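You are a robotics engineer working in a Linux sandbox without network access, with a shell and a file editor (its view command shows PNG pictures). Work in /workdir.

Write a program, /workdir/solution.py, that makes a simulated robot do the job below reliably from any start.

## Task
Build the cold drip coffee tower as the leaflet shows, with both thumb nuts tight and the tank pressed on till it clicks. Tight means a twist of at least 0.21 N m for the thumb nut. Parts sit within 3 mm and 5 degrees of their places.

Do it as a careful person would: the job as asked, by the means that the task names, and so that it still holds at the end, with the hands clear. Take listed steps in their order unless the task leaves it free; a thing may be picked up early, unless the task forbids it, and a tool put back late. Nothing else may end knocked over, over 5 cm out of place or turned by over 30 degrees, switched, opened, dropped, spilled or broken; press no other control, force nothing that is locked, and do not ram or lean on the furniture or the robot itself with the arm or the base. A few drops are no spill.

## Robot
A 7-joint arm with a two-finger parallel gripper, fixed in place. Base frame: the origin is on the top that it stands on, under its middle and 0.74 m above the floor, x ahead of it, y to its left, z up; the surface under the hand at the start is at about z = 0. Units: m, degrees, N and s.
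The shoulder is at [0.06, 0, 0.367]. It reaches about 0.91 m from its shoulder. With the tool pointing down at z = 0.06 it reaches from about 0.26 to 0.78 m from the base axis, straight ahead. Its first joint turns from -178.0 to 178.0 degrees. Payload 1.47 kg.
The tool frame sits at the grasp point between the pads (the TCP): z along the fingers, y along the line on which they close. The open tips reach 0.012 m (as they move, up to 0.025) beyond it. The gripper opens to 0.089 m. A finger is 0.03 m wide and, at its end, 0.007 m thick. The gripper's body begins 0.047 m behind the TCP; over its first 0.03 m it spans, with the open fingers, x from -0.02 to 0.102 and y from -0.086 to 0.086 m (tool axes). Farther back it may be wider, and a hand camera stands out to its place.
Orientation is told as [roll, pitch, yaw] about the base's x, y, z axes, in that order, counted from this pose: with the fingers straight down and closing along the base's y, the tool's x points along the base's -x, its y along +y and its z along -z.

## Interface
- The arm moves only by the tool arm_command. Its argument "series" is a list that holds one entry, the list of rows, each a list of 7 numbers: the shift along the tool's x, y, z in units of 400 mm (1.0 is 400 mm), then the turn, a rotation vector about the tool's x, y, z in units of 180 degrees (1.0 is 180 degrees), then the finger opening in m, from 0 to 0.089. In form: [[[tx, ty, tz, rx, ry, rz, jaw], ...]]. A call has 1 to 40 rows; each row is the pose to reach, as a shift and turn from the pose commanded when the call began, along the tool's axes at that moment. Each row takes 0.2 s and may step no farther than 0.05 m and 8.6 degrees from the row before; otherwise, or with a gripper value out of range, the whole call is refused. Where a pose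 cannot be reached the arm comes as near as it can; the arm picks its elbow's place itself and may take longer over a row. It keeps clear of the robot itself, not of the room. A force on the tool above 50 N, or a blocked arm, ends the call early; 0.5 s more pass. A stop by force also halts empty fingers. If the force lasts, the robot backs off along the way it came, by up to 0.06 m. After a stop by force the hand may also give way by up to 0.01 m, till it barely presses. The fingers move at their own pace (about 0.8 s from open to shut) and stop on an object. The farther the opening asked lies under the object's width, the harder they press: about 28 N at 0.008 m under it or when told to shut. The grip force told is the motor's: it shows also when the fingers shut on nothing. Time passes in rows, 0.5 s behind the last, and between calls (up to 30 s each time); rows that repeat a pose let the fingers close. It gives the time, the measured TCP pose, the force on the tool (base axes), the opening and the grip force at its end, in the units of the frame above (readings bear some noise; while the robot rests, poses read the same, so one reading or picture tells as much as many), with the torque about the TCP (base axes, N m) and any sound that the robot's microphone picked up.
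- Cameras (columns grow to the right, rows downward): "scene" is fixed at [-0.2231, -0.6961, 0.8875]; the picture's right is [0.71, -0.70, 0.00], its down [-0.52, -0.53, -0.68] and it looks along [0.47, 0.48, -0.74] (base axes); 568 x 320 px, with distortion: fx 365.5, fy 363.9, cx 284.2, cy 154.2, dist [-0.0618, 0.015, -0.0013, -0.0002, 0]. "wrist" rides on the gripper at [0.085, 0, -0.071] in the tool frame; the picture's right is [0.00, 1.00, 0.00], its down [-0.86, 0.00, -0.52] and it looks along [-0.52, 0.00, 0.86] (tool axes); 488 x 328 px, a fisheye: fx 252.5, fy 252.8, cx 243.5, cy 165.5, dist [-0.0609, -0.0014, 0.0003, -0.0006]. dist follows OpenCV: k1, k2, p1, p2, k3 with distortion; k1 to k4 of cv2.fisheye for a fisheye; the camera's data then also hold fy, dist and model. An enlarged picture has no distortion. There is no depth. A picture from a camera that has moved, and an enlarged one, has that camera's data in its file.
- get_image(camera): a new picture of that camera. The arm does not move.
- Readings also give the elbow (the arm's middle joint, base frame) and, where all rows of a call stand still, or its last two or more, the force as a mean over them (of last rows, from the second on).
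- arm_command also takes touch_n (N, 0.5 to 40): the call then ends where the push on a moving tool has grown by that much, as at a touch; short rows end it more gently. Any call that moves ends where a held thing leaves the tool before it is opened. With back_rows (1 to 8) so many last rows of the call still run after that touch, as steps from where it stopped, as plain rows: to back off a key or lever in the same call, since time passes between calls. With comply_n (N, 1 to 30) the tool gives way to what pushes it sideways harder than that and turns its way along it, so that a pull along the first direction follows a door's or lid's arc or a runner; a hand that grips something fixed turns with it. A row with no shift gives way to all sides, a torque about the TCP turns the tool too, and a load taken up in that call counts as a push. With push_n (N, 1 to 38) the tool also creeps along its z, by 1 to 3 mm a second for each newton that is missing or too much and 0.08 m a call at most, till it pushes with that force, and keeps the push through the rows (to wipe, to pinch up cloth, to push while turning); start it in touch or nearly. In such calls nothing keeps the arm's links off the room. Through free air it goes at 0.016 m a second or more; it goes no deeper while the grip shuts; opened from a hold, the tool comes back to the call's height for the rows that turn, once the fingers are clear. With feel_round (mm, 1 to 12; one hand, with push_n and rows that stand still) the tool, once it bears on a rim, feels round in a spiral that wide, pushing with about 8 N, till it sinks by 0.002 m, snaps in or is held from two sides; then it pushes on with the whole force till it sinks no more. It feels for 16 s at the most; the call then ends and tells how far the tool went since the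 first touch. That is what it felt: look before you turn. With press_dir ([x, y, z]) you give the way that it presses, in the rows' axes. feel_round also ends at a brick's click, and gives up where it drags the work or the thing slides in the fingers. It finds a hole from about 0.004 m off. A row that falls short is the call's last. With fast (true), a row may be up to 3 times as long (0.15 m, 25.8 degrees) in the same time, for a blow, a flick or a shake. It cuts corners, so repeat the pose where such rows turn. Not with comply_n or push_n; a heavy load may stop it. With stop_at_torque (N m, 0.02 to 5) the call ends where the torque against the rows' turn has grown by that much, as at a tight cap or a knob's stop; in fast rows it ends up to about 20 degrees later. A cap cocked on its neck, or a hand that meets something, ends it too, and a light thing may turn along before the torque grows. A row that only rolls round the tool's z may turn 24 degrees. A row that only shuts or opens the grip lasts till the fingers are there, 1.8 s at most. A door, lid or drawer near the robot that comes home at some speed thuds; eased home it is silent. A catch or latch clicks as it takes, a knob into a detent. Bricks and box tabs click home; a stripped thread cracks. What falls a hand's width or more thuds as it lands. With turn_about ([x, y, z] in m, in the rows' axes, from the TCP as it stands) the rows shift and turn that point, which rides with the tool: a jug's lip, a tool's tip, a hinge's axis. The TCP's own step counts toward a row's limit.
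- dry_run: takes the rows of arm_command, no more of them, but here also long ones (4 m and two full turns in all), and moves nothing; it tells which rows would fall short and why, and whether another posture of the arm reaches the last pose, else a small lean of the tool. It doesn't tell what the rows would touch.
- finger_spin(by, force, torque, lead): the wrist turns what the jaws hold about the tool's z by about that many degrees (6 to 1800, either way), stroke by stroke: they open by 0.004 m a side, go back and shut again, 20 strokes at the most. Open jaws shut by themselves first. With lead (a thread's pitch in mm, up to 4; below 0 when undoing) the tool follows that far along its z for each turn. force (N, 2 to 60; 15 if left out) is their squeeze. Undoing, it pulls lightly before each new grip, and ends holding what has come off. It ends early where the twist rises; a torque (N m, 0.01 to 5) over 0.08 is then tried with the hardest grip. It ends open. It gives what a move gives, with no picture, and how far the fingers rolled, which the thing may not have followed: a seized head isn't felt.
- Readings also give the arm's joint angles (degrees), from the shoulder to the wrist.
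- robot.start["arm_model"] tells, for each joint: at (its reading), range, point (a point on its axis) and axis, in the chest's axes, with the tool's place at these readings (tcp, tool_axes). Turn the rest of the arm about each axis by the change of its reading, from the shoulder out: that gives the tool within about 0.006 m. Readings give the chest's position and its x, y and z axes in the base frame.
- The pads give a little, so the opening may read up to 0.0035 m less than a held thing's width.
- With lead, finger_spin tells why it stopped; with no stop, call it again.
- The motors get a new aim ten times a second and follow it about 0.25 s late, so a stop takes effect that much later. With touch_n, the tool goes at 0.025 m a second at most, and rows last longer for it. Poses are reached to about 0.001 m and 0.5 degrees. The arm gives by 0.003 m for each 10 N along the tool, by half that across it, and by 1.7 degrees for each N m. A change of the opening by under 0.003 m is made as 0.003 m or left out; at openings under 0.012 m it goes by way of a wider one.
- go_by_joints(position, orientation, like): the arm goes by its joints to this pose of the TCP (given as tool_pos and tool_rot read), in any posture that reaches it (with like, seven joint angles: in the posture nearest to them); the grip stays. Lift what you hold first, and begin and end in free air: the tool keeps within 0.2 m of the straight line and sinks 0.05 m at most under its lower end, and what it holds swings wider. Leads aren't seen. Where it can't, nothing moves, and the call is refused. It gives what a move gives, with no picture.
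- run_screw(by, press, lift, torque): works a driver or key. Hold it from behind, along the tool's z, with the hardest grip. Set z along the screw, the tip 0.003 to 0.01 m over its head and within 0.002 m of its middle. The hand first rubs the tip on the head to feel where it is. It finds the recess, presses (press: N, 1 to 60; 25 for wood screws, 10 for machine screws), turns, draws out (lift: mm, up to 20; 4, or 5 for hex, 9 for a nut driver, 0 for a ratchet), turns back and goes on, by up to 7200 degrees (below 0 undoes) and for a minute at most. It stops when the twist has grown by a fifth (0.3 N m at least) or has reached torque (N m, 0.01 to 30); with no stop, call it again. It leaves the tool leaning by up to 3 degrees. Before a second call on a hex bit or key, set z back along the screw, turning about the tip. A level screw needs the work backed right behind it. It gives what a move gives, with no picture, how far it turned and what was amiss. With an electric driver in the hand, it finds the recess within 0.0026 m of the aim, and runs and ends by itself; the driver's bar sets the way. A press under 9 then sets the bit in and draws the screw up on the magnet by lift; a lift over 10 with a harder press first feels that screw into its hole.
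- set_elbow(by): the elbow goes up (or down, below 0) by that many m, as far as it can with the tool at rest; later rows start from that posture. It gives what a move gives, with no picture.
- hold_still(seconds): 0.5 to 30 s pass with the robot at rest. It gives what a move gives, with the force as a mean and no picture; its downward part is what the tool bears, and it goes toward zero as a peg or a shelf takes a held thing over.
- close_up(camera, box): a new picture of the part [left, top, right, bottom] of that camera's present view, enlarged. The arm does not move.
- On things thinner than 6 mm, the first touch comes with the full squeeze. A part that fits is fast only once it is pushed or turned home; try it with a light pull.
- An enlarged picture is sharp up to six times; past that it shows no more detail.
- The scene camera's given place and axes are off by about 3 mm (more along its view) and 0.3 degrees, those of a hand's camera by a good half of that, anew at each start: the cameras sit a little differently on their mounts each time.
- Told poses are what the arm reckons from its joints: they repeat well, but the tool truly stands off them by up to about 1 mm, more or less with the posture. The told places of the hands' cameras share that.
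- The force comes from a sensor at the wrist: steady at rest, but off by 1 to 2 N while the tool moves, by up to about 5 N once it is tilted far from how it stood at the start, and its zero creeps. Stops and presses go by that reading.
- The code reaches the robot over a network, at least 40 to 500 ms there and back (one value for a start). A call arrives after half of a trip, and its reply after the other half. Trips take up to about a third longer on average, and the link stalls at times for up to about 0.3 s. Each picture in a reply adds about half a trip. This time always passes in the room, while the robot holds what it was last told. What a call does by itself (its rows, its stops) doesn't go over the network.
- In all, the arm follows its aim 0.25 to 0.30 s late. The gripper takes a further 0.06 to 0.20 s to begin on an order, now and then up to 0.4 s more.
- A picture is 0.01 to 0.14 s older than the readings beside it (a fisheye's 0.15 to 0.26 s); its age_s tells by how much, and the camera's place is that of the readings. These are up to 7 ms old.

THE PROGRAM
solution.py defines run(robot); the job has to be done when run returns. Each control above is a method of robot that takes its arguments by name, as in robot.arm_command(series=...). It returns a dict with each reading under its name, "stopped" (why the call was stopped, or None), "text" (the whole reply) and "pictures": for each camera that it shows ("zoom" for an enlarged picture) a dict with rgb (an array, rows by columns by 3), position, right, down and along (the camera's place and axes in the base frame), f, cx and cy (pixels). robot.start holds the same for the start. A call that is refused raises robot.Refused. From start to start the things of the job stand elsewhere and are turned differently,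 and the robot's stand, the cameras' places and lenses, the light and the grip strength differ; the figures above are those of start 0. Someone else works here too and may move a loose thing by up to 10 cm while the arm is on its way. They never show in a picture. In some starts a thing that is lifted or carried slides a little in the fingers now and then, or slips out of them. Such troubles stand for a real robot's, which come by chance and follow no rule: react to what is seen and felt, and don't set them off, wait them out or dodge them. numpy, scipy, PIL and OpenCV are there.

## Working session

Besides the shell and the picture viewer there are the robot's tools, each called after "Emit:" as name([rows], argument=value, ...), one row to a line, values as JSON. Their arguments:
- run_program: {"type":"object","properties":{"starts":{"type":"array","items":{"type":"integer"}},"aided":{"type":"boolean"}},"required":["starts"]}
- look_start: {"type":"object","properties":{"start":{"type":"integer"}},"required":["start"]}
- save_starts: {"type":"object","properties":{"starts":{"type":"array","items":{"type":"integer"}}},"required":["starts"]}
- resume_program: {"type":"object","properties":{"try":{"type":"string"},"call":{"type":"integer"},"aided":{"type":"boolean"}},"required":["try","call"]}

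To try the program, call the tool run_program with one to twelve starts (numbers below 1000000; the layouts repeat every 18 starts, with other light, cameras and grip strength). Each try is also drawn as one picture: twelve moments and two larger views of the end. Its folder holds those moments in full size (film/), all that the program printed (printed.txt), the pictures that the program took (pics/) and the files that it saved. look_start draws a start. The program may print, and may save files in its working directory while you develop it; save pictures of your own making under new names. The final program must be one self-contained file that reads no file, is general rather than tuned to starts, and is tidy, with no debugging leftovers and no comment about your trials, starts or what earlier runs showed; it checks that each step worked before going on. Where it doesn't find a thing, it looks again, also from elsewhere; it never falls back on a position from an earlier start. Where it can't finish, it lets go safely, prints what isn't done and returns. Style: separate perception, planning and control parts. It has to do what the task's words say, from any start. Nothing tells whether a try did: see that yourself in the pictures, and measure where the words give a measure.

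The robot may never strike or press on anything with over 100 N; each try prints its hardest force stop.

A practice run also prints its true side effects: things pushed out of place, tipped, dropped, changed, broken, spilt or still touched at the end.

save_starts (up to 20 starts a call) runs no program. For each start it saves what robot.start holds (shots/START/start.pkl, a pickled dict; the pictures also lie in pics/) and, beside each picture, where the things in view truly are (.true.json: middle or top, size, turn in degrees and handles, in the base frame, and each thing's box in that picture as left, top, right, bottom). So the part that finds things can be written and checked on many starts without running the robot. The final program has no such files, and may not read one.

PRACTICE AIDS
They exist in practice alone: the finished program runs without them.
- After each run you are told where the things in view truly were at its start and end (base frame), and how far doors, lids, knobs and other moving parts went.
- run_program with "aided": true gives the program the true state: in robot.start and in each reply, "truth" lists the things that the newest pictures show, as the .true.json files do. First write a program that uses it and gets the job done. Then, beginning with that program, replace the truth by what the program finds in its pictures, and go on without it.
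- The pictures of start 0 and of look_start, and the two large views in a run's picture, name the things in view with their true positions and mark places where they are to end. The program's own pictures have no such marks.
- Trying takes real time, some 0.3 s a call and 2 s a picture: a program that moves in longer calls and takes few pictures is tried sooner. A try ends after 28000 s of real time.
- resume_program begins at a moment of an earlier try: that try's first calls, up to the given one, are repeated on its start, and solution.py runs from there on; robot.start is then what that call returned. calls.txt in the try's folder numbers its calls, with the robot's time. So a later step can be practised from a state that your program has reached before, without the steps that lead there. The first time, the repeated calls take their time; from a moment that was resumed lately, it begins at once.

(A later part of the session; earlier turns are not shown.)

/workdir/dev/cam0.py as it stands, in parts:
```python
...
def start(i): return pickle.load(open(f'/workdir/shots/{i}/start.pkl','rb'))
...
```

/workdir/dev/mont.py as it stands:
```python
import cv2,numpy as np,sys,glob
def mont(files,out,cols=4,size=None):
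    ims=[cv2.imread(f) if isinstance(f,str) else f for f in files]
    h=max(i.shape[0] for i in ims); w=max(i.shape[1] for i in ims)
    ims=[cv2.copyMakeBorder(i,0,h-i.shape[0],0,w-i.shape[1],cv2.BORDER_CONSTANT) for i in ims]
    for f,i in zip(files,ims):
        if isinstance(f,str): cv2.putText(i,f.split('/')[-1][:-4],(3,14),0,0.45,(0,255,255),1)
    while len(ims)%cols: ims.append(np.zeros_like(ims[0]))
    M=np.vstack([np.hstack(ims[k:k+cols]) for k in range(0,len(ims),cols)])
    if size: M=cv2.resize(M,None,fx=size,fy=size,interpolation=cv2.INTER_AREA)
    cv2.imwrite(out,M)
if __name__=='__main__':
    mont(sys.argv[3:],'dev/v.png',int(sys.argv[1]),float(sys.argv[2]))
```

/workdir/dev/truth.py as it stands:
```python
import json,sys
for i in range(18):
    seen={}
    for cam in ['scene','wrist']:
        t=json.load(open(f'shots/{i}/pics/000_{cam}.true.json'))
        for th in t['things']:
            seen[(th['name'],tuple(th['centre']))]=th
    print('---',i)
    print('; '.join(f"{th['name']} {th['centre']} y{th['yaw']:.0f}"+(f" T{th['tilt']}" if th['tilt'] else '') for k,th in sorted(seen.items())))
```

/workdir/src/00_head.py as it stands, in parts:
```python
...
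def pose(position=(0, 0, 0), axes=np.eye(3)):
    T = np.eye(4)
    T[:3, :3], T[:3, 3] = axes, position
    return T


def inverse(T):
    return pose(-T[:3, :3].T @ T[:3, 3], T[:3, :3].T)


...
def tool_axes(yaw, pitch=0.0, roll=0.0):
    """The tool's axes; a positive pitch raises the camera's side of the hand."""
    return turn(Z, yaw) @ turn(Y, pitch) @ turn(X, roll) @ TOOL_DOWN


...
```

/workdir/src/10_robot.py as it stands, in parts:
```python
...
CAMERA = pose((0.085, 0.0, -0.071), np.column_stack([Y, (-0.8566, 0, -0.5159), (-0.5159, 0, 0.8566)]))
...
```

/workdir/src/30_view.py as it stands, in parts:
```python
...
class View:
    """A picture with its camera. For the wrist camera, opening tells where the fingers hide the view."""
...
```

```bash
cd /workdir && python3 dev/truth.py 2>&1 | head -80; sed -n 1,60p runs/012_start18/log.txt | cut -c1-330
```

```text
--- 0
drip tower base [0.288, -0.136, 0.122] y6; drip valve [0.155, -0.29, 0.02] y-180; grounds cup [0.306, -0.65, 0.033] y-175; long sleeve [0.433, 0.147, 0.063] y-90; long sleeve [0.433, 0.217, 0.063] y-90; rod collar [0.31, 0.28, 0.004] y12; rod collar [0.39, 0.209, 0.014] y26; short sleeve [0.226, 0.234, 0.038] y131; short sleeve [0.326, 0.072, 0.038] y-84; small carafe [0.261, -0.36, 0.037] y158; small hole shelf [0.261, 0.041, 0.025] y-96; stem filter [0.263, -0.515, 0.038] y104; tank lid [0.106, -0.38, 0.015] y102; thumb nut [0.344, -0.026, 0.009] y-122 T14; thumb nut [0.523, 0.137, 0.008] y-123; wide hole shelf [0.174, 0.05, 0.025] y-96
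--- 1
drip tower base [0.268, -0.253, 0.122] y-88; drip valve [0.217, -0.619, 0.02] y151; grounds cup [0.405, -0.412, 0.033] y94; long sleeve [0.417, 0.028, 0.063] y-90; long sleeve [0.418, 0.098, 0.063] y-90; rod collar [0.384, 0.19, 0.004] y113; rod collar [0.546, -0.075, 0.004] y-88; short sleeve [0.403, -0.016, 0.048] y-65; short sleeve [0.497, 0.067, 0.038] y-150; small carafe [0.033, -0.344, 0.037] y152; small hole shelf [0.27, 0.0, 0.025] y-97; stem filter [0.216, -0.513, 0.038] y172; tank lid [0.278, -0.716, 0.015] y-158; thumb nut [0.37, 0.102, 0.018] y132; thumb nut [0.418, -0.319, 0.008] y-134; wide hole shelf [0.183, 0.011, 0.025] y-97
--- 2
drip tower base [0.276, -0.115, 0.122] y-128; drip valve [0.059, -0.269, 0.02] y91; grounds cup [0.395, -0.182, 0.033] y84; long sleeve [0.622, 0.01, 0.063] y-135; long sleeve [0.672, 0.059, 0.063] y-135; rod collar [0.496, 0.268, 0.004] y-65; rod collar [0.559, 0.126, 0.004] y-97; short sleeve [0.589, -0.123, 0.01] y-136 T90; short sleeve [0.601, 0.059, 0.048] y78; small carafe [0.151, -0.502, 0.037] y49; small hole shelf [0.412, 0.102, 0.025] y-115; stem filter [-0.104, -0.351, 0.038] y149; tank lid [0.083, -0.359, 0.015] y75; thumb nut [0.654, 0.167, 0.008] y171; thumb nut [0.718, -0.085, 0.008] y-27; wide hole shelf [0.332, 0.139, 0.025] y-115
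--- 3
drip tower base [0.298, -0.111, 0.122] y-84; drip valve [0.42, -0.108, 0.02] y-25; grounds cup [0.007, -0.384, 0.033] y-12; long sleeve [0.433, 0.247, 0.063] y-90; long sleeve [0.433, 0.317, 0.063] y-90; rod collar [0.31, 0.211, 0.004] y65; rod collar [0.514, 0.179, 0.004] y65; short sleeve [0.266, 0.344, 0.038] y34; short sleeve [0.455, 0.062, 0.038] y-85; small carafe [0.176, -0.195, 0.037] y19; small hole shelf [0.246, 0.178, 0.025] y-92; stem filter [0.082, -0.297, 0.038] y-139; tank lid [0.381, -0.375, 0.015] y138; thumb nut [0.131, 0.309, 0.008] y-8; thumb nut [0.404, 0.023, 0.008] y-85; wide hole shelf [0.158, 0.182, 0.025] y-92
--- 4
drip tower base [0.249, -0.276, 0.122] y-87; drip valve [0.312, -0.457, 0.02] y-114; grounds cup [0.162, -0.592, 0.033] y-115; long sleeve [0.448, 0.086, 0.063] y-104; long sleeve [0.465, 0.154, 0.063] y-104; rod collar [0.418, -0.235, 0.004] y171; rod collar [0.544, 0.059, 0.004] y-161; short sleeve [0.373, -0.232, 0.038] y152; short sleeve [0.392, -0.418, 0.038] y-67; small carafe [0.271, -0.565, 0.037] y87; small hole shelf [0.257, 0.012, 0.025] y-83; stem filter [0.148, -0.299, 0.038] y-28; tank lid [0.445, -0.635, 0.015] y117; thumb nut [0.393, 0.153, 0.018] y93; thumb nut [0.422, -0.111, 0.008] y89; wide hole shelf [0.17, 0.002, 0.025] y-83
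--- 5
drip tower base [0.27, -0.159, 0.122] y-104; drip valve [0.319, -0.35, 0.02] y-82; grounds cup [0.09, -0.247, 0.033] y4; long sleeve [0.419, 0.279, 0.063] y-88; long sleeve [0.422, 0.209, 0.063] y-88; rod collar [0.363, 0.292, 0.014] y-48; rod collar [0.433, 0.355, 0.004] y-101; short sleeve [0.347, -0.007, 0.038] y-119; short sleeve [0.626, 0.169, 0.038] y79; small carafe [0.42, -0.273, 0.037] y-174; small hole shelf [0.255, 0.115, 0.025] y-75; stem filter [0.061, -0.419, 0.038] y-17; tank lid [0.259, -0.572, 0.015] y-156; thumb nut [0.203, 0.279, 0.008] y-171; thumb nut [0.407, -0.007, 0.008] y-65; wide hole shelf [0.17, 0.092, 0.025] y-75
--- 6
drip tower base [0.258, -0.278, 0.122] y-89; drip valve [0.116, -0.379, 0.02] y-175; grounds cup [0.194, -0.46, 0.033] y148; long sleeve [0.426, 0.107, 0.063] y-89; long sleeve [0.428, 0.037, 0.063] y-89; rod collar [0.3, 0.132, 0.004] y32; rod collar [0.392, -0.239, 0.004] y71; short sleeve [0.375, 0.057, 0.048] y-152; short sleeve [0.518, -0.004, 0.038] y14; small carafe [0.316, -0.488, 0.037] y-36; small hole shelf [0.282, -0.019, 0.025] y-96; stem filter [0.396, -0.632, 0.038] y37; tank lid [0.206, -0.648, 0.015] y119; thumb nut [0.361, 0.177, 0.008] y112; thumb nut [0.37, -0.176, 0.008] y-169; wide hole shelf [0.194, -0.009, 0.025] y-96
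--- 7
drip tower base [0.413, -0.117, 0.122] y24; drip valve [0.001, -0.281, 0.02] y-179; grounds cup [0.224, 0.004, 0.033] y143; long sleeve [0.693, 0.081, 0.063] y-135; long sleeve [0.742, 0.13, 0.063] y-135; rod collar [0.55, 0.181, 0.004] y-121; rod collar [0.844, 0.072, 0.004] y172; short sleeve [0.542, 0.045, 0.048] y65; short sleeve [0.684, -0.056, 0.038] y151; small carafe [0.067, -0.192, 0.037] y155; small hole shelf [0.402, 0.142, 0.025] y-119; stem filter [0.169, 0.107, 0.038] y-57; tank lid [0.187, -0.263, 0.015] y-165; thumb nut [0.672, 0.139, 0.018] y-14; thumb nut [0.721, -0.016, 0.008] y154; wide hole shelf [0.325, 0.185, 0.025] y-119
--- 8
drip tower base [0.28, 0.039, 0.122] y-83; drip valve [0.355, -0.186, 0.02] y93; grounds cup [0.416, -0.076, 0.033] y107; long sleeve [0.416, 0.325, 0.063] y-100; long sleeve [0.428, 0.394, 0.063] y-100; rod collar [0.47, 0.507, 0.004] y-4; rod collar [0.588, 0.395, 0.004] y-136; short sleeve [0.407, 0.491, 0.038] y-123; short sleeve [0.53, 0.356, 0.038] y-161; small hole shelf [0.205, 0.307, 0.025] y-75; stem filter [0.219, -0.138, 0.038] y71; tank lid [0.239, -0.436, 0.015] y5; thumb nut [0.23, 0.477, 0.008] y165; thumb nut [0.401, 0.091, 0.008] y-132; water tank [0.294, -0.34, 0.028] y158 T90; wide hole shelf [0.12, 0.285, 0.025] y-75
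--- 9
drip tower base [0.257, -0.187, 0.122] y132; drip valve [0.354, -0.086, 0.02] y-175; grounds cup [0.021, -0.521, 0.033] y-77; long sleeve [0.586, -0.042, 0.063] y-132; long sleeve [0.633, 0.01, 0.063] y-132; rod collar [0.628, -0.143, 0.004] y-96; rod collar [0.634, 0.086, 0.004] y118; short sleeve [0.403, -0.136, 0.038] y-8; short sleeve [0.782, 0.019, 0.038] y171; small carafe [0.095, -0.262, 0.037] y-79; small hole shelf [0.338, 0.078, 0.025] y-168; stem filter [0.108, -0.458, 0.038] y67; tank lid [-0.121, -0.24, 0.015] y55; thumb nut [0.42, -0.198, 0.008] y-167; thumb nut [0.592, 0.206, 0.008] y163; wide hole shelf [0.32, 0.164, 0.025] y-168
--- 10
drip tower base [0.242, 0.223, 0.122] y-78; drip valve [0.394, 0.093, 0.02] y113; grounds cup [0.34, -0.176, 0.033] y-131; long sleeve [0.433, 0.547, 0.063] y-90; long sleeve [0.433, 0.617, 0.063] y-90; rod collar [0.323, 0.439, 0.004] y-25; rod collar [0.37, 0.326, 0.004] y79; short sleeve [0.354, 0.547, 0.048] y-139; short sleeve [0.496, 0.469, 0.038] y-57; small carafe [0.379, 0.017, 0.037] y-156; small hole shelf [0.229, 0.468, 0.025] y-112; stem filter [0.258, 0.016, 0.038] y-82; tank lid [0.135, -0.158, 0.015] y-42; thumb nut [0.486, 0.694, 0.008] y-85; thumb nut [0.535, 0.519, 0.008] y-90; wide hole shelf [0.147, 0.501, 0.025] y-112
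--- 11
drip tower base [0.14, -0.231, 0.122] y138; drip valve [0.098, -0.405, 0.02] y138; grounds cup [-0.124, -0.525, 0.033] y38; long sleeve [0.552, -0.061, 0.063] y-135; long sleeve [0.601, -0.011, 0.063] y-135; rod collar [0.483, 0.131, 0.004] y48; rod collar [0.64, -0.17, 0.004] y-167; short sleeve [0.324, -0.112, 0.038] y-26; short sleeve [0.542, 0.12, 0.038] y90; small carafe [0.15, -0.607, 0.037] y70; small hole shelf [0.352, 0.034, 0.025] y-163; stem filter [-0.017, -0.361, 0.038] y-56; tank lid [0.0, -0.537, 0.015] y121; thumb nut [0.491, -0.134, 0.018] y87; thumb nut [0.559, -0.149, 0.008] y-73; wide hole shelf [0.327, 0.118, 0.025] y-163
--- 12
drip tower base [0.315, -0.185, 0.122] y-92; drip valve [0.19, -0.605, 0.02] y-171; grounds cup [0.009, -0.279, 0.033] y122; long sleeve [0.42, 0.205, 0.063] y-87; long sleeve [0.424, 0.135, 0.063] y-87; rod collar [0.218, 0.258, 0.004] y24; short sleeve [0.405, -0.08, 0.038] y-121; short sleeve [0.446, -0.254, 0.038] y-28; small carafe [0.395, -0.522, 0.037] y-83; small hole shelf [0.256, 0.083, 0.025] y-75; stem filter [0.199, -0.333, 0.038] y-171; tank lid [0.394, -0.632, 0.015] y108; thumb nut [0.396, 0.274, 0.008] y-160; thumb nut [0.493, 0.194, 0.008] y-127; water tank [0.271, -0.427, 0.028] y-108 T90; wide hole shelf [0.171, 0.061, 0.025] y-75
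--- 13
drip tower base [0.26, -0.065, 0.122] y-101; drip valve [0.062, -0.357, 0.02] y34; grounds cup [0.216, -0.331, 0.033] y170; long sleeve [0.433, 0.247, 0.063] y-90; long sleeve [0.433, 0.317, 0.063] y-90; rod collar [0.189, 0.304, 0.004] y-157; rod collar [0.551, 0.175, 0.004] y65; short sleeve [0.129, 0.3, 0.038] y-69; short sleeve [0.414, 0.382, 0.038] y12; small carafe [0.381, -0.12, 0.037] y85; small hole shelf [0.252, 0.175, 0.025] y-86; stem filter [0.447, -0.367, 0.038] y-66; tank lid [0.394, -0.275, 0.015] y-46; thumb nut [0.375, -0.038, 0.008] y148; thumb nut [0.442, 0.007, 0.008] y-119; wide hole shelf [0.164, 0.168, 0.025] y-86
--- 14
drip tower base [0.215, -0.161, 0.122] y-130; drip valve [0.207, -0.318, 0.02] y-100; grounds cup [-0.151, -0.27, 0.033] y120; long sleeve [0.549, -0.03, 0.063] y-141; long sleeve [0.604, 0.014, 0.063] y-141; rod collar [0.438, 0.199, 0.004] y-110; rod collar [0.626, 0.177, 0.004] y111; short sleeve [0.598, -0.16, 0.038] y-47; short sleeve [0.686, -0.098, 0.038] y-159; small carafe [0.111, -0.457, 0.037] y-139; small hole shelf [0.327, 0.03, 0.025] y-164; stem filter [-0.061, -0.362, 0.038] y-34; tank lid [-0.07, -0.551, 0.015] y50; thumb nut [0.346, -0.232, 0.008] y-140; thumb nut [0.368, -0.165, 0.008] y-144; wide hole shelf [0.304, 0.115, 0.025] y-164
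--- 15
drip tower base [0.278, -0.089, 0.122] y-99; drip valve [0.309, -0.384, 0.02] y-104; grounds cup [0.133, -0.486, 0.033] y-93; long sleeve [0.433, 0.247, 0.063] y-90; long sleeve [0.433, 0.317, 0.063] y-90; rod collar [0.233, 0.377, 0.004] y-32; rod collar [0.424, -0.104, 0.004] y-129; short sleeve [0.214, 0.328, 0.038] y-22; short sleeve [0.444, 0.066, 0.038] y96; small carafe [0.428, -0.426, 0.037] y-74; small hole shelf [0.268, 0.151, 0.025] y-84; stem filter [0.139, -0.271, 0.038] y56; tank lid [0.224, -0.425, 0.015] y-140; thumb nut [0.356, 0.064, 0.008] y-165; thumb nut [0.365, 0.253, 0.018] y170; wide hole shelf [0.18, 0.141, 0.025] y-84
--- 16
drip tower base [0.343, 0.17, 0.122] y5; drip valve [0.416, 0.315, 0.02] y102; grounds cup [0.389, 0.046, 0.033] y-160; long sleeve [0.425, 0.519, 0.063] y-92; long sleeve [0.427, 0.589, 0.063] y-92; rod collar [0.199, 0.498, 0.004] y155; rod collar [0.492, 0.647, 0.004] y143; short sleeve [0.286, 0.386, 0.01] y84 T90; short sleeve [0.467, 0.463, 0.038] y-120; small carafe [0.187, 0.103, 0.037] y22; small hole shelf [0.158, 0.33, 0.025] y-113; stem filter [0.2, -0.237, 0.038] y-117; tank lid [0.419, -0.195, 0.015] y61; thumb nut [0.332, 0.596, 0.013] y-71 T47; thumb nut [0.518, 0.482, 0.008] y96; wide hole shelf [0.077, 0.364, 0.025] y-113
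--- 17
drip tower base [0.175, -0.183, 0.122] y-104; drip valve [0.057, -0.357, 0.02] y-157; grounds cup [-0.083, -0.382, 0.033] y-170; long sleeve [0.516, -0.096, 0.063] y-135; long sleeve [0.566, -0.047, 0.063] y-135; rod collar [0.425, 0.157, 0.004] y-32; rod collar [0.65, -0.147, 0.004] y-156; short sleeve [0.347, -0.072, 0.038] y-161; short sleeve [0.481, -0.214, 0.038] y-12; small carafe [0.246, -0.351, 0.037] y-57; small hole shelf [0.334, 0.02, 0.025] y-142; stem filter [0.03, -0.605, 0.038] y-123; tank lid [0.033, -0.496, 0.015] y39; thumb nut [0.306, -0.297, 0.008] y177; thumb nut [0.377, -0.156, 0.018] y117; wide hole shelf [0.28, 0.089, 0.025] y-142
1 [1] get_image {'camera': 'wrist'} 
# === STEP 0 long sleeve call 1
2 [2] arm_command {'series': '1 rows->[0.0, 0.0, 0.0, 0.0, 0.0, 0.0, 39.0]'} 1.9 [0.4598, -0.0519, 0.2852] [0.0, 0.0, 0.0] [0.1, -0.4, 0.4] [0.06, 0.02, 0.0] 0.0392 0.0 [-95.1, -52.0, 72.6, 130.6, 50.4, 77.2, 132.9] mean force: [0.11, -0.07, 0.1]
3 [5] go_by_joints {'position': [0.457, 0.135, 0.426], 'orientation': [2.878, -23.81, 113.324], 'like': [-32.501, -6.857, 36.3, 107.633, 25.246, 89.622, 66.504]} 4.7 [0.4562, 0.1351, 0.4263] [3.0, -23.6, 113.4] [0.1, 0.2, 0.1] [-0.01, 0.0, 0.02] 0.0392 0.1 [-31.4, -6.7, 35.4, 107.5, 24.9, 89.7, 66.7] 
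4 [6] go_by_joints {'position': [0.433, 0.217, 0.215], 'orientation': [-0.0, -45.0, -150.0], 'like': [30.099, 38.285, 0.0, 84.666, 0.092, 102.043, 0.108]} 6.8 [0.4333, 0.2168, 0.2148] [-0.3, -44.8, -149.6] [0.1, 0.6, 0.0] [-0.07, 0.01, 0.05] 0.0392 0.0 [29.4, 38.1, 0.9, 84.9, -0.3, 101.8, 0.2] 
5 [7] hold_still {'seconds': 0.5} 8.0 [0.4333, 0.2166, 0.2148] [-0.3, -44.7, -149.8] [0.0, 1.0, 0.1] [-0.1, -0.02, 0.11] 0.0392 0.0 [29.3, 38.0, 1.0, 85.1, -0.3, 101.6, 0.3] mean force: [0.21, 0.85, 0.17]
6 [7] get_image {'camera': 'wrist'} 
# hover long sleeve ([0.433, 0.217, 0.063], -90.0, 0, [0.01, 0.115]) expected [0.433  0.217  0.0625]
7 [8] get_image {'camera': 'wrist'} 
8 [9] arm_command {'series': '2 rows->[56.6, -0.0, 56.6, -0.0, -0.0, -0.0, 39.0]'} 9.4 [0.4338, 0.2175, 0.1351] [0.3, -45.1, -150.1] [0.1, 0.6, 0.7] [-0.03, -0.07, 0.06] 0.0392 0.0 [29.3, 45.8, 1.1, 86.0, -0.7, 93.3, 0.7] 
9 [9] arm_command {'series': '1 rows->[15.6, 0.0, 15.6, 0.0, 0.0, 0.0, 39.0]'} 10.2 [0.4329, 0.2172, 0.1128] [0.3, -45.1, -150.2] [0.4, 0.7, 0.4] [-0.05, -0.01, 0.05] 0.0392 0.0 [29.3, 48.0, 1.2, 86.1, -0.7, 91.0, 0.8] 
10 [10] hold_still {'seconds': 0.5} 11.3 [0.4327, 0.217, 0.1129] [0.3, -45.1, -150.2] [0.4, 0.3, 0.4] [-0.01, 0.0, 0.01] 0.0392 0.0 [29.3, 47.9, 1.2, 86.2, -0.7, 90.9, 0.8] mean force: [0.3, 0.28, 0.19]
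11 [11] close_up {'camera': 'wrist', 'box': [87.51, 0.0, 399.333, 293.729]} 
# near long sleeve ([0.433, 0.217, 0.063], -90.0, 0, [0.01, 0.115]) expected [0.433  0.217  0.0625]
12 [11] get_image {'camera': 'wrist'} 
13 [12] arm_command {'series': '1 rows->[12.7, 0.0, 12.7, 0.0, 0.0, 0.0, 39.0]', 'touch_n': 8} 13.1 [0.4331, 0.2172, 0.0945] [0.3, -45.1, -150.2] [0.3, 1.0, 0.1] [-0.11, 0.01, 0.1] 0.0392 0.0 [29.3, 50.2, 1.2, 85.6, -0.8, 89.3, 0.8] 
14 [14] arm_command {'series': '1 rows->[0.0, 0.0, 0.0, 0.0, 0.0, 0.0, 9.0]'} 14.3 [0.4332, 0.2173, 0.0946] [0.3, -45.1, -150.2] [0.4, 0.8, 0.4] [-0.09, 0.02, 0.07] 0.0192 27.4 [29.3, 50.2, 1.2, 85.6, -0.8, 89.3, 0.8] mean force: [0.32, 0.78, 0.28]
15 [15] arm_command {'series': '1 rows->[-12.7, 0.0, -12.7, 0.0, 0.0, 0.0, 9.0]'} 15.2 [0.4321, 0.2169, 0.1132] [0.3, -45.1, -150.2] [0.3, 1.1, 0.1] [-0.1, -0.01, 0.09] 0.0192 28.1 [29.2, 47.9, 1.3, 86.4, -0.8, 90.9, 0.9] 
16 [16] arm_command {'series': '1 rows->[-15.6, 0.0, -15.6, 0.0, 0.0, 0.0, 9.0]'} 16.0 [0.4322, 0.217, 0.1346] [0.3, -45.1, -150.2] [0.2, 0.5, -0.4] [-0.07, 0.04, 0.04] 0.0192 27.8 [29.2, 45.6, 1.4, 86.5, -0.8, 93.0, 0.9] 
17 [17] arm_command {'series': '2 rows->[-56.6, 0.0, -56.6, 0.0, 0.0, 0.0, 9.0]'} 17.1 [0.4327, 0.217, 0.2146] [0.3, -45.2, -150.2] [0.1, 0.3, -0.6] [-0.04, 0.02, 0.03] 0.0192 27.5 [28.9, 38.4, 1.7, 84.7, -0.7, 102.1, 0.9] 
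18 [18] hold_still {'seconds': 0.5} 18.2 [0.4332, 0.2172, 0.2147] [0.3, -45.1, -150.2] [0.5, 0.4, 0.2] [-0.03, 0.0, 0.02] 0.0192 27.6 [28.9, 38.4, 1.7, 84.6, -0.7, 102.1, 0.9] mean force: [0.34, 0.36, 0.05]
19 [19] close_up {'camera': 'wrist', 'box': [81.928, 14.567, 404.726, 328.0]} 
# lifted long sleeve ([0.434, 0.218, 0.183], -82.0, 1, [0.13, 0.235]) expected [0.4327 0.2168 0.1821]
20 [19] get_image {'camera': 'wrist'} 
21 [22] go_by_joints {'position': [0.393, -0.049, 0.345], 'orientation': [1.15, -44.693, 159.06], 'like': [-13.026, 11.391, 0.708, 102.87, 5.139, 110.14, 8.022]} 20.8 [0.3918, -0.0488, 0.3458] [1.3, -44.8, 159.0] [0.1, 0.8, 0.2] [-0.1, -0.04, 0.1] 0.0192 28.1 [-12.4, 11.3, 0.1, 102.9, 5.1, 110.3, 8.0] 
22 [24] go_by_joints {'position': [0.218, -0.143, 0.42], 'orientation': [0.005, -45.0, 110.995], 'like': [-54.951, -15.617, -0.284, 121.141, 10.978, 118.181, 15.143]} 22.5 [0.2181, -0.1427, 0.4204] [0.2, -45.3, 110.7] [0.4, 0.0, -0.1] [0.0, 0.02, 0.05] 0.0192 27.7 [-56.1, -15.5, 0.8, 121.1, 11.1, 118.5, 15.1] 
23 [25] go_by_joints {'position': [0.218, -0.143, 0.358], 'orientation': [0.004, -45.0, 110.996], 'like': [-54.883, -13.918, 0.0, 129.708, 10.477, 108.038, 13.381]} 23.5 [0.2185, -0.1436, 0.3573] [0.2, -45.3, 110.9] [-0.4, 0.4, -0.4] [-0.01, -0.05, -0.03] 0.0192 27.8 [-55.4, -13.6, 0.5, 129.6, 10.5, 108.1, 13.3] 
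24 [26] hold_still {'seconds': 0.5} 24.6 [0.2185, -0.1436, 0.3576] [0.2, -45.3, 110.9] [-0.2, 0.3, -0.2] [-0.03, -0.04, 0.01] 0.0192 27.9 [-55.4, -13.6, 0.5, 129.6, 10.5, 108.2, 13.3] mean force: [-0.23, 0.35, -0.04]
25 [27] close_up {'camera': 'wrist', 'box': [81.328, 13.091, 405.669, 328.0]} 
# above long sleeve ([0.219, -0.144, 0.325], 179.0, 1, [0.273, 0.378]) expected [ 0.2184 -0.1435  0.3248]
26 [27] close_up {'camera': 'wrist', 'box': [203.031, 0.0, 283.031, 76.861]} 
27 [28] close_up {'camera': 'wrist', 'box': [0.0, 0.0, 77.598, 78.665]} 
28 [29] get_image {'camera': 'wrist'} 
29 [29] arm_command {'series': '1 rows->[0.1, -0.0, -0.0, 0.0, 0.0, -0.0, 9.0]'} 26.2 [0.2185, -0.1435, 0.3576] [0.2, -45.3, 110.9] [-0.3, 0.5, 0.1] [-0.07, -0.07, 0.0] 0.0192 28.2 [-55.4, -13.6, 0.5, 129.6, 10.5, 108.2, 13.3] 
30 [30] hold_still {'seconds': 0.5} 27.3 [0.2185, -0.1435, 0.3576] [0.2, -45.3, 110.9] [-0.4, 0.4, 0.0] [-0.05, -0.07, -0.02] 0.0192 28.1 [-55.4, -13.6, 0.5, 129.6, 10.5, 108.2, 13.3] mean force: [-0.14, 0.29, -0.05]
31 [31] arm_command {'series': '1 rows->[-0.4, 0.0, -0.1, 0.1, 0.3, -0.1, 9.0]'} 28.2 [0.2185, -0.1435, 0.3576] [0.2, -44.8, 110.9] [0.1, 0.3, -0.4] [-0.01, 0.0, 0.03] 0.0192 28.1 [-55.4, -14.1, 0.6, 129.8, 10.5, 107.9, 13.4] 
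32 [44] arm_command {'series': '7 rows->[180.8, 0.6, 182.7, 0.0, 0.0, 0.0, 9.0]', 'touch_n': 5} 39.3 [0.2182, -0.1428, 0.1067] [0.2, -44.7, 110.9] [-0.1, -0.1, 0.6] [-0.04, -0.03, 0.0] 0.0192 28.2 [-52.6, 16.9, -0.4, 143.6, 12.5, 63.7, 5.9] stopped in row 7: the force on the tool changed by as much as was asked; the commanded po
33 [45] hold_still {'seconds': 0.5} 40.4 [0.2181, -0.1427, 0.1067] [0.2, -44.8, 110.9] [0.0, 0.1, 0.2] [-0.03, -0.02, 0.01] 0.0192 27.7 [-52.6, 16.9, -0.4, 143.6, 12.5, 63.7, 5.9] mean force: [0.24, -0.02, 0.1]
# down to [-0.2  0.4  1.3] [0.  0.1 0.2]
34 [47] arm_command {'series': '1 rows->[0.0, 0.0, 0.0, 0.0, 0.0, 0.0, 28.0]'} 41.7 [0.218, -0.1427, 0.1066] [-0.5, -44.7, 111.4] [0.1, 0.0, -0.1] [0.0, 0.0, 0.01] 0.028 0.0 [-52.8, 16.8, -0.4, 143.7, 12.7, 63.6, 5.3] mean force: [0.16, -0.09, 0.12]
35 [48] arm_command {'series': '7 rows->[-176.8, 0.6, -178.6, 0.0, 0.0, 0.0, 28.0]'} 43.7 [0.2171, -0.1433, 0.3579] [-0.6, -44.5, 111.4] [0.0, -0.2, -0.1] [0.04, -0.01, -0.01] 0.028 0.1 [-51.5, -14.6, -3.3, 130.2, 10.1, 107.6, 13.7] 
36 [49] hold_still {'seconds': 0.5} 44.8 [0.2171, -0.1435, 0.3578] [-0.5, -44.8, 111.4] [0.1, -0.3, 0.0] [0.04, -0.01, -0.01] 0.028 0.0 [-51.6, -14.3, -3.3, 130.1, 10.1, 107.7, 13.6] mean force: [-0.2, -0.21, -0.05]
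37 [49] get_image {'camera': 'wrist'} 
# placed long sleeve ([0.219, -0.144, 0.075], 179.0, 0, [0.022, 0.127]) expected [ 0.2184 -0.1433  0.0725]
38 [50] get_image {'camera': 'wrist'} 
# === STEP 1 long sleeve call 38
39 [51] arm_command {'series': '1 rows->[0.0, 0.0, 0.0, 0.0, 0.0, 0.0, 39.0]'} 46.8 [0.2171, -0.1435, 0.3578] [-0.5, -44.7, 111.4] [-0.1, -0.4, -0.1] [0.06, -0.02, -0.03] 0.0392 0.0 [-51.6, -14.4, -3.3, 130.1, 10.1, 107.7, 13.6] mean force: [-0.17, -0.22, -0.03]
40 [53] go_by_joints {'position': [0.368, -0.067, 0.308], 'orientation': [0.861, -44.56, 152.107], 'like': [-16.078, 8.893, -1.65, 112.429, 6.646, 102.825, 8.603]} 48.7 [0.3683, -0.0664, 0.3077] [0.8, -44.4, 152.5] [0.3, 0.6, 0.3] [-0.08, -0.03, 0.08] 0.0392 0.1 [-15.8, 8.9, -1.7, 112.4, 6.6, 102.7, 8.5] 
41 [54] go_by_joints {'position': [0.433, 0.147, 0.215], 'orientation': [-0.0, -45.0, -165.0], 'like': [19.443, 32.186, 0.0, 94.758, 3.192, 97.95, 3.606]} 50.4 [0.4324, 0.1472, 0.2145] [0.1, -45.0, -164.9] [0.5, 0.7, 0.2] [-0.06, 0.01, 0.07] 0.0392 0.1 [19.2, 32.2, 0.4, 94.9, 2.9, 97.9, 3.7] 
42 [55] hold_still {'seconds': 0.5} 51.5 [0.4325, 0.147, 0.2144] [0.0, -45.0, -165.0] [0.5, 0.5, 0.1] [-0.05, 0.04, 0.05] 0.0392 0.1 [19.2, 32.1, 0.4, 95.0, 3.0, 97.8, 3.8] mean force: [0.32, 0.57, 0.43]
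43 [55] get_image {'camera': 'wrist'} 
# hover long sleeve ([0.433, 0.147, 0.063], -90.0, 0, [0.01, 0.115]) expected [0.433  0.147  0.0625]
44 [56] get_image {'camera': 'wrist'} 
45 [56] arm_command {'series': '2 rows->[56.6, -0.0, 56.6, -0.0, -0.0, -0.0, 39.0]'} 53.0 [0.4332, 0.1472, 0.1348] [0.0, -45.1, -165.0] [0.3, 0.8, 0.6] [-0.07, -0.04, 0.09] 0.0392 0.1 [19.1, 40.2, 0.6, 96.2, 2.9, 88.6, 3.4] 
46 [57] arm_command {'series': '1 rows->[15.6, 0.0, 15.6, 0.0, 0.0, 0.0, 39.0]'} 53.8 [0.4331, 0.1472, 0.1135] [0.0, -45.0, -165.0] [-0.2, 0.6, 0.3] [-0.06, -0.06, 0.08] 0.0392 0.1 [19.1, 42.5, 0.6, 96.2, 2.9, 86.2, 3.3] 
47 [58] hold_still {'seconds': 0.5} 54.9 [0.4326, 0.147, 0.1132] [0.0, -45.0, -165.0] [0.0, 0.4, 0.4] [-0.04, -0.06, 0.05] 0.0392 0.0 [19.1, 42.4, 0.6, 96.3, 2.9, 86.1, 3.3] mean force: [0.07, 0.56, 0.28]
48 [58] close_up {'camera': 'wrist', 'box': [87.903, 0.0, 399.544, 293.004]} 
# near long sleeve ([0.433, 0.147, 0.063], -90.0, 0, [0.01, 0.115]) expected [0.433  0.147  0.0625]
49 [59] get_image {'camera': 'wrist'} 
50 [60] arm_command {'series': '1 rows->[12.7, 0.0, 12.7, 0.0, 0.0, 0.0, 39.0]', 'touch_n': 8} 56.8 [0.4329, 0.1472, 0.0948] [0.0, -45.0, -165.0] [-0.1, 0.7, 0.3] [-0.06, -0.06, 0.08] 0.0392 0.1 [19.0, 44.7, 0.7, 95.9, 2.8, 84.3, 3.2] 
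```

View /workdir/start0/pics/000_scene.png

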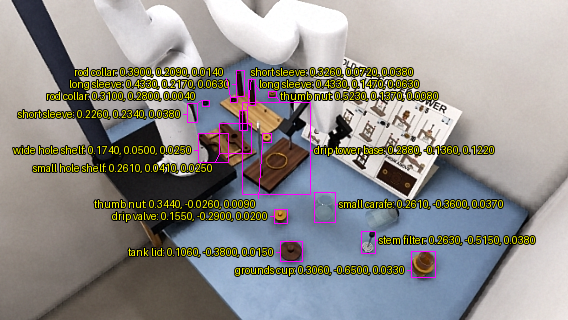

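View /workdir/dev/v.png

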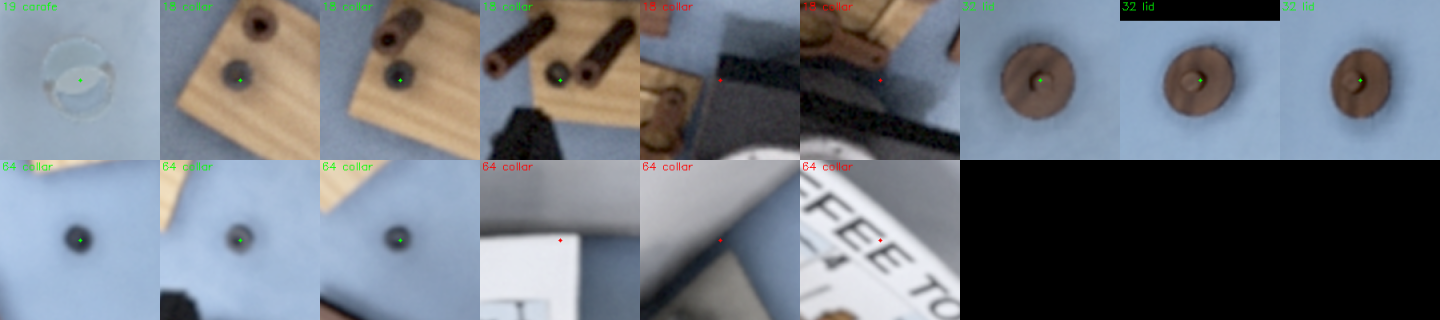

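```bash
cd /workdir && export OMP_NUM_THREADS=1 OPENBLAS_NUM_THREADS=1 && cat > /tmp/c.py <<'E'
exec(open('/workdir/dev/env.py').read())
for i in range(0,18,3):
    s=start(i); v=View(s['pictures']['wrist']); T=pose(s['tool_pos'],tool_axes(*s['tool_rot'][::-1]))
    d=inverse(CAMERA)@inverse(T)@v.told; print(i,d[:3,3]*1000,Rotation.from_matrix(d[:3,:3]).as_rotvec(degrees=True),v.focal,v.size,s['chest position'])
print([k for k in s if k!='pictures'])
E
python3 /tmp/c.py; grep -n "finger_spin" runs/012_start18/log.txt | cut -c1-600 | head -9; grep -n "push_n" runs/012_start18/log.txt | cut -c1-500 | head -3; cat runs/012_start18/printed.txt | tail -5
```

```text
0 [ 0.448  -0.2924  0.8745] [-0.     -0.0109  0.048 ] [252.5 252.8] [488 328] [0.0, -0.0001, 0.367]
3 [-0.1511 -0.5669  0.359 ] [0.0078 0.0385 0.0364] [252.5 252.8] [488 328] [-0.0002, 0.0, 0.3671]
6 [ 0.     -0.7213  0.6162] [-0.167  -0.014  -0.0247] [252.5 252.8] [488 328] [0.0001, 0.0002, 0.367]
9 [ 0.4    -0.3446  0.9598] [ 0.0491 -0.0644  0.0217] [252.5 252.8] [488 328] [-0.0, 0.0001, 0.367]
12 [-0.3    -0.036   1.0289] [-0.1434  0.0562 -0.0493] [252.5 252.8] [488 328] [0.0, -0.0, 0.3669]
15 [ 0.0491 -0.807   0.5646] [-0.0845  0.0056 -0.0218] [252.5 252.8] [488 328] [0.0, -0.0, 0.367]
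['stopped', 'text', 'time_s', 'tool_pos', 'tool_rot', 'contact_force', 'moment', 'opening', 'grip_force', 'joint angles', 'elbow', 'chest position', 'chest axes', 'arm_model']
538:451 [828] finger_spin {'by': 720, 'force': 15, 'torque': 0.3, 'lead': 1.25} 550.3 [0.2181, -0.1423, 0.2638] [0.2, -0.6, 4.9] [-0.2, -1.4, 0.0] [0.19, -0.03, 0.0] 0.0444 0.1 [-90.3, -71.8, 42.3, 165.5, 40.8, 82.8, 94.6] mean force: [-0.62, -1.56, -0.11] | fingers rolled: 630.0 | strokes: 7
543:455 [995] finger_spin {'by': 720, 'force': 15, 'torque': 0.3, 'lead': 1.25} 623.2 [0.2183, -0.1423, 0.2624] [0.1, -0.6, -15.8] [-0.1, -1.3, 0.4] [0.19, -0.03, 0.0] 0.044 0.2 [-92.4, -74.0, 44.0, 165.5, 42.8, 84.5, 113.4] mean force: [-0.28, -1.53, 0.38] | fingers rolled: 420.0 | strokes: 7
548:459 [1139] finger_spin {'by': 720, 'force': 15, 'torque': 0.3, 'lead': 1.25} 685.4 [0.218, -0.1421, 0.261] [0.2, -0.8, -16.2] [-0.6, -1.2, 0.5] [0.17, -0.09, 0.0] 0.0448 0.0 [-92.1, -73.9, 44.0, 165.9, 42.9, 84.2, 113.8] mean force: [-0.5, -1.27, 0.56] | fingers rolled: 280.0 | strokes: 6
553:463 [1277] finger_spin {'by': 720, 'force': 15, 'torque': 0.3, 'lead': 1.25} 747.6 [0.2178, -0.1421, 0.2585] [0.3, -1.2, -16.9] [-0.6, -1.6, -0.1] [0.23, -0.1, 0.01] 0.0452 0.1 [-91.9, -74.0, 44.0, 166.4, 43.5, 83.8, 114.4] mean force: [-0.76, -1.38, -0.1] | fingers rolled: 280.0 | strokes: 6
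645:541 [1472] finger_spin {'by': 720, 'force': 15, 'torque': 0.3, 'lead': 1.25} 870.0 [0.3572, -0.1278, 0.2632] [0.2, 0.6, -24.2] [-1.1, -1.6, 0.0] [0.24, -0.17, -0.01] 0.0444 0.0 [-69.1, -32.5, 43.8, 149.7, 26.0, 58.4, 159.4] mean force: [-0.99, -1.63, -0.2] | fingers rolled: 720.0 | strokes: 5
650:545 [1599] finger_spin {'by': 720, 'force': 15, 'torque': 0.3, 'lead': 1.25} 921.6 [0.3579, -0.1284, 0.2612] [0.7, 0.1, -24.6] [-1.0, -1.9, 0.2] [0.28, -0.16, 0.0] 0.0444 0.1 [-58.7, -28.3, 34.0, 150.7, 19.7, 55.1, 165.0] mean force: [-0.94, -1.88, 0.33] | fingers rolled: 720.0 | strokes: 5
655:549 [1727] finger_spin {'by': 720, 'force': 15, 'torque': 0.3, 'lead': 1.25} 973.8 [0.3585, -0.1279, 0.2593] [0.7, -0.2, -24.8] [-1.0, -2.0, 0.2] [0.29, -0.15, 0.0] 0.0444 0.0 [-58.8, -28.5, 34.4, 151.2, 20.2, 54.5, 165.0] mean force: [-0.96, -1.97, 0.17] | fingers rolled: 720.0 | strokes: 5
660:553 [1778] finger_spin {'by': 720, 'force': 15, 'torque': 0.3, 'lead': 1.25} 995.5 [0.3583, -0.1279, 0.2593] [-0.7, 0.2, 146.4] [-1.3, -1.7, -0.2] [0.24, -0.2, 0.0] 0.0444 0.0 [-26.0, -23.8, 2.4, 152.0, 2.1, 51.5, 8.6] mean force: [-1.3, -1.52, -0.06] | fingers rolled: 1.0 | strokes: 2 | stopped: the twist at the wrist rose to the torque asked for
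792:664 [1915] arm_command {'series': '9 rows->[0.0, 0.0, 0.0, 0.0, 0.0, 0.0, 44.0]', 'push_n': 10} 1110.3 [0.2898, -0.137, 0.2837] [0.0, 0.4, 155.9] [-2.9, -1.0, 9.3] [0.37, -0.31, -0.01] 0.0552 27.5 [-17.3, -40.9, -12.7, 158.3, -9.3, 61.9, 1.5] mean force: [-2.39, -0.64, 7.75]
794:665 [1928] arm_command {'series': '9 rows->[0.0, 0.0, 0.0, 0.0, 0.0, 0.0, 44.0]', 'push_n': 20} 1112.8 [0.2912, -0.1377, 0.2835] [-0.1, 0.9, 155.9] [-5.2, -0.3, 19.7] [0.43, -0.41, 0.05] 0.0552 28.2 [-17.4, -41.0, -12.8, 158.5, -9.4, 61.2, 1.4] mean force: [-4.51, 0.6, 18.13]
796:666 [1942] arm_command {'series': '9 rows->[0.0, 0.0, 0.0, 0.0, 0.0, 0.0, 44.0]', 'push_n': 30} 1115.3 [0.2917, -0.138, 0.283] [-0.1, 1.3, 155.9] [-7.5, 0.8, 29.4] [0.27, -0.2, 0.03] 0.0556 27.8 [-17.4, -41.2, -12.8, 158.8, -9.4, 60.8, 1.4] mean force: [-7.22, 1.97, 28.28]
```

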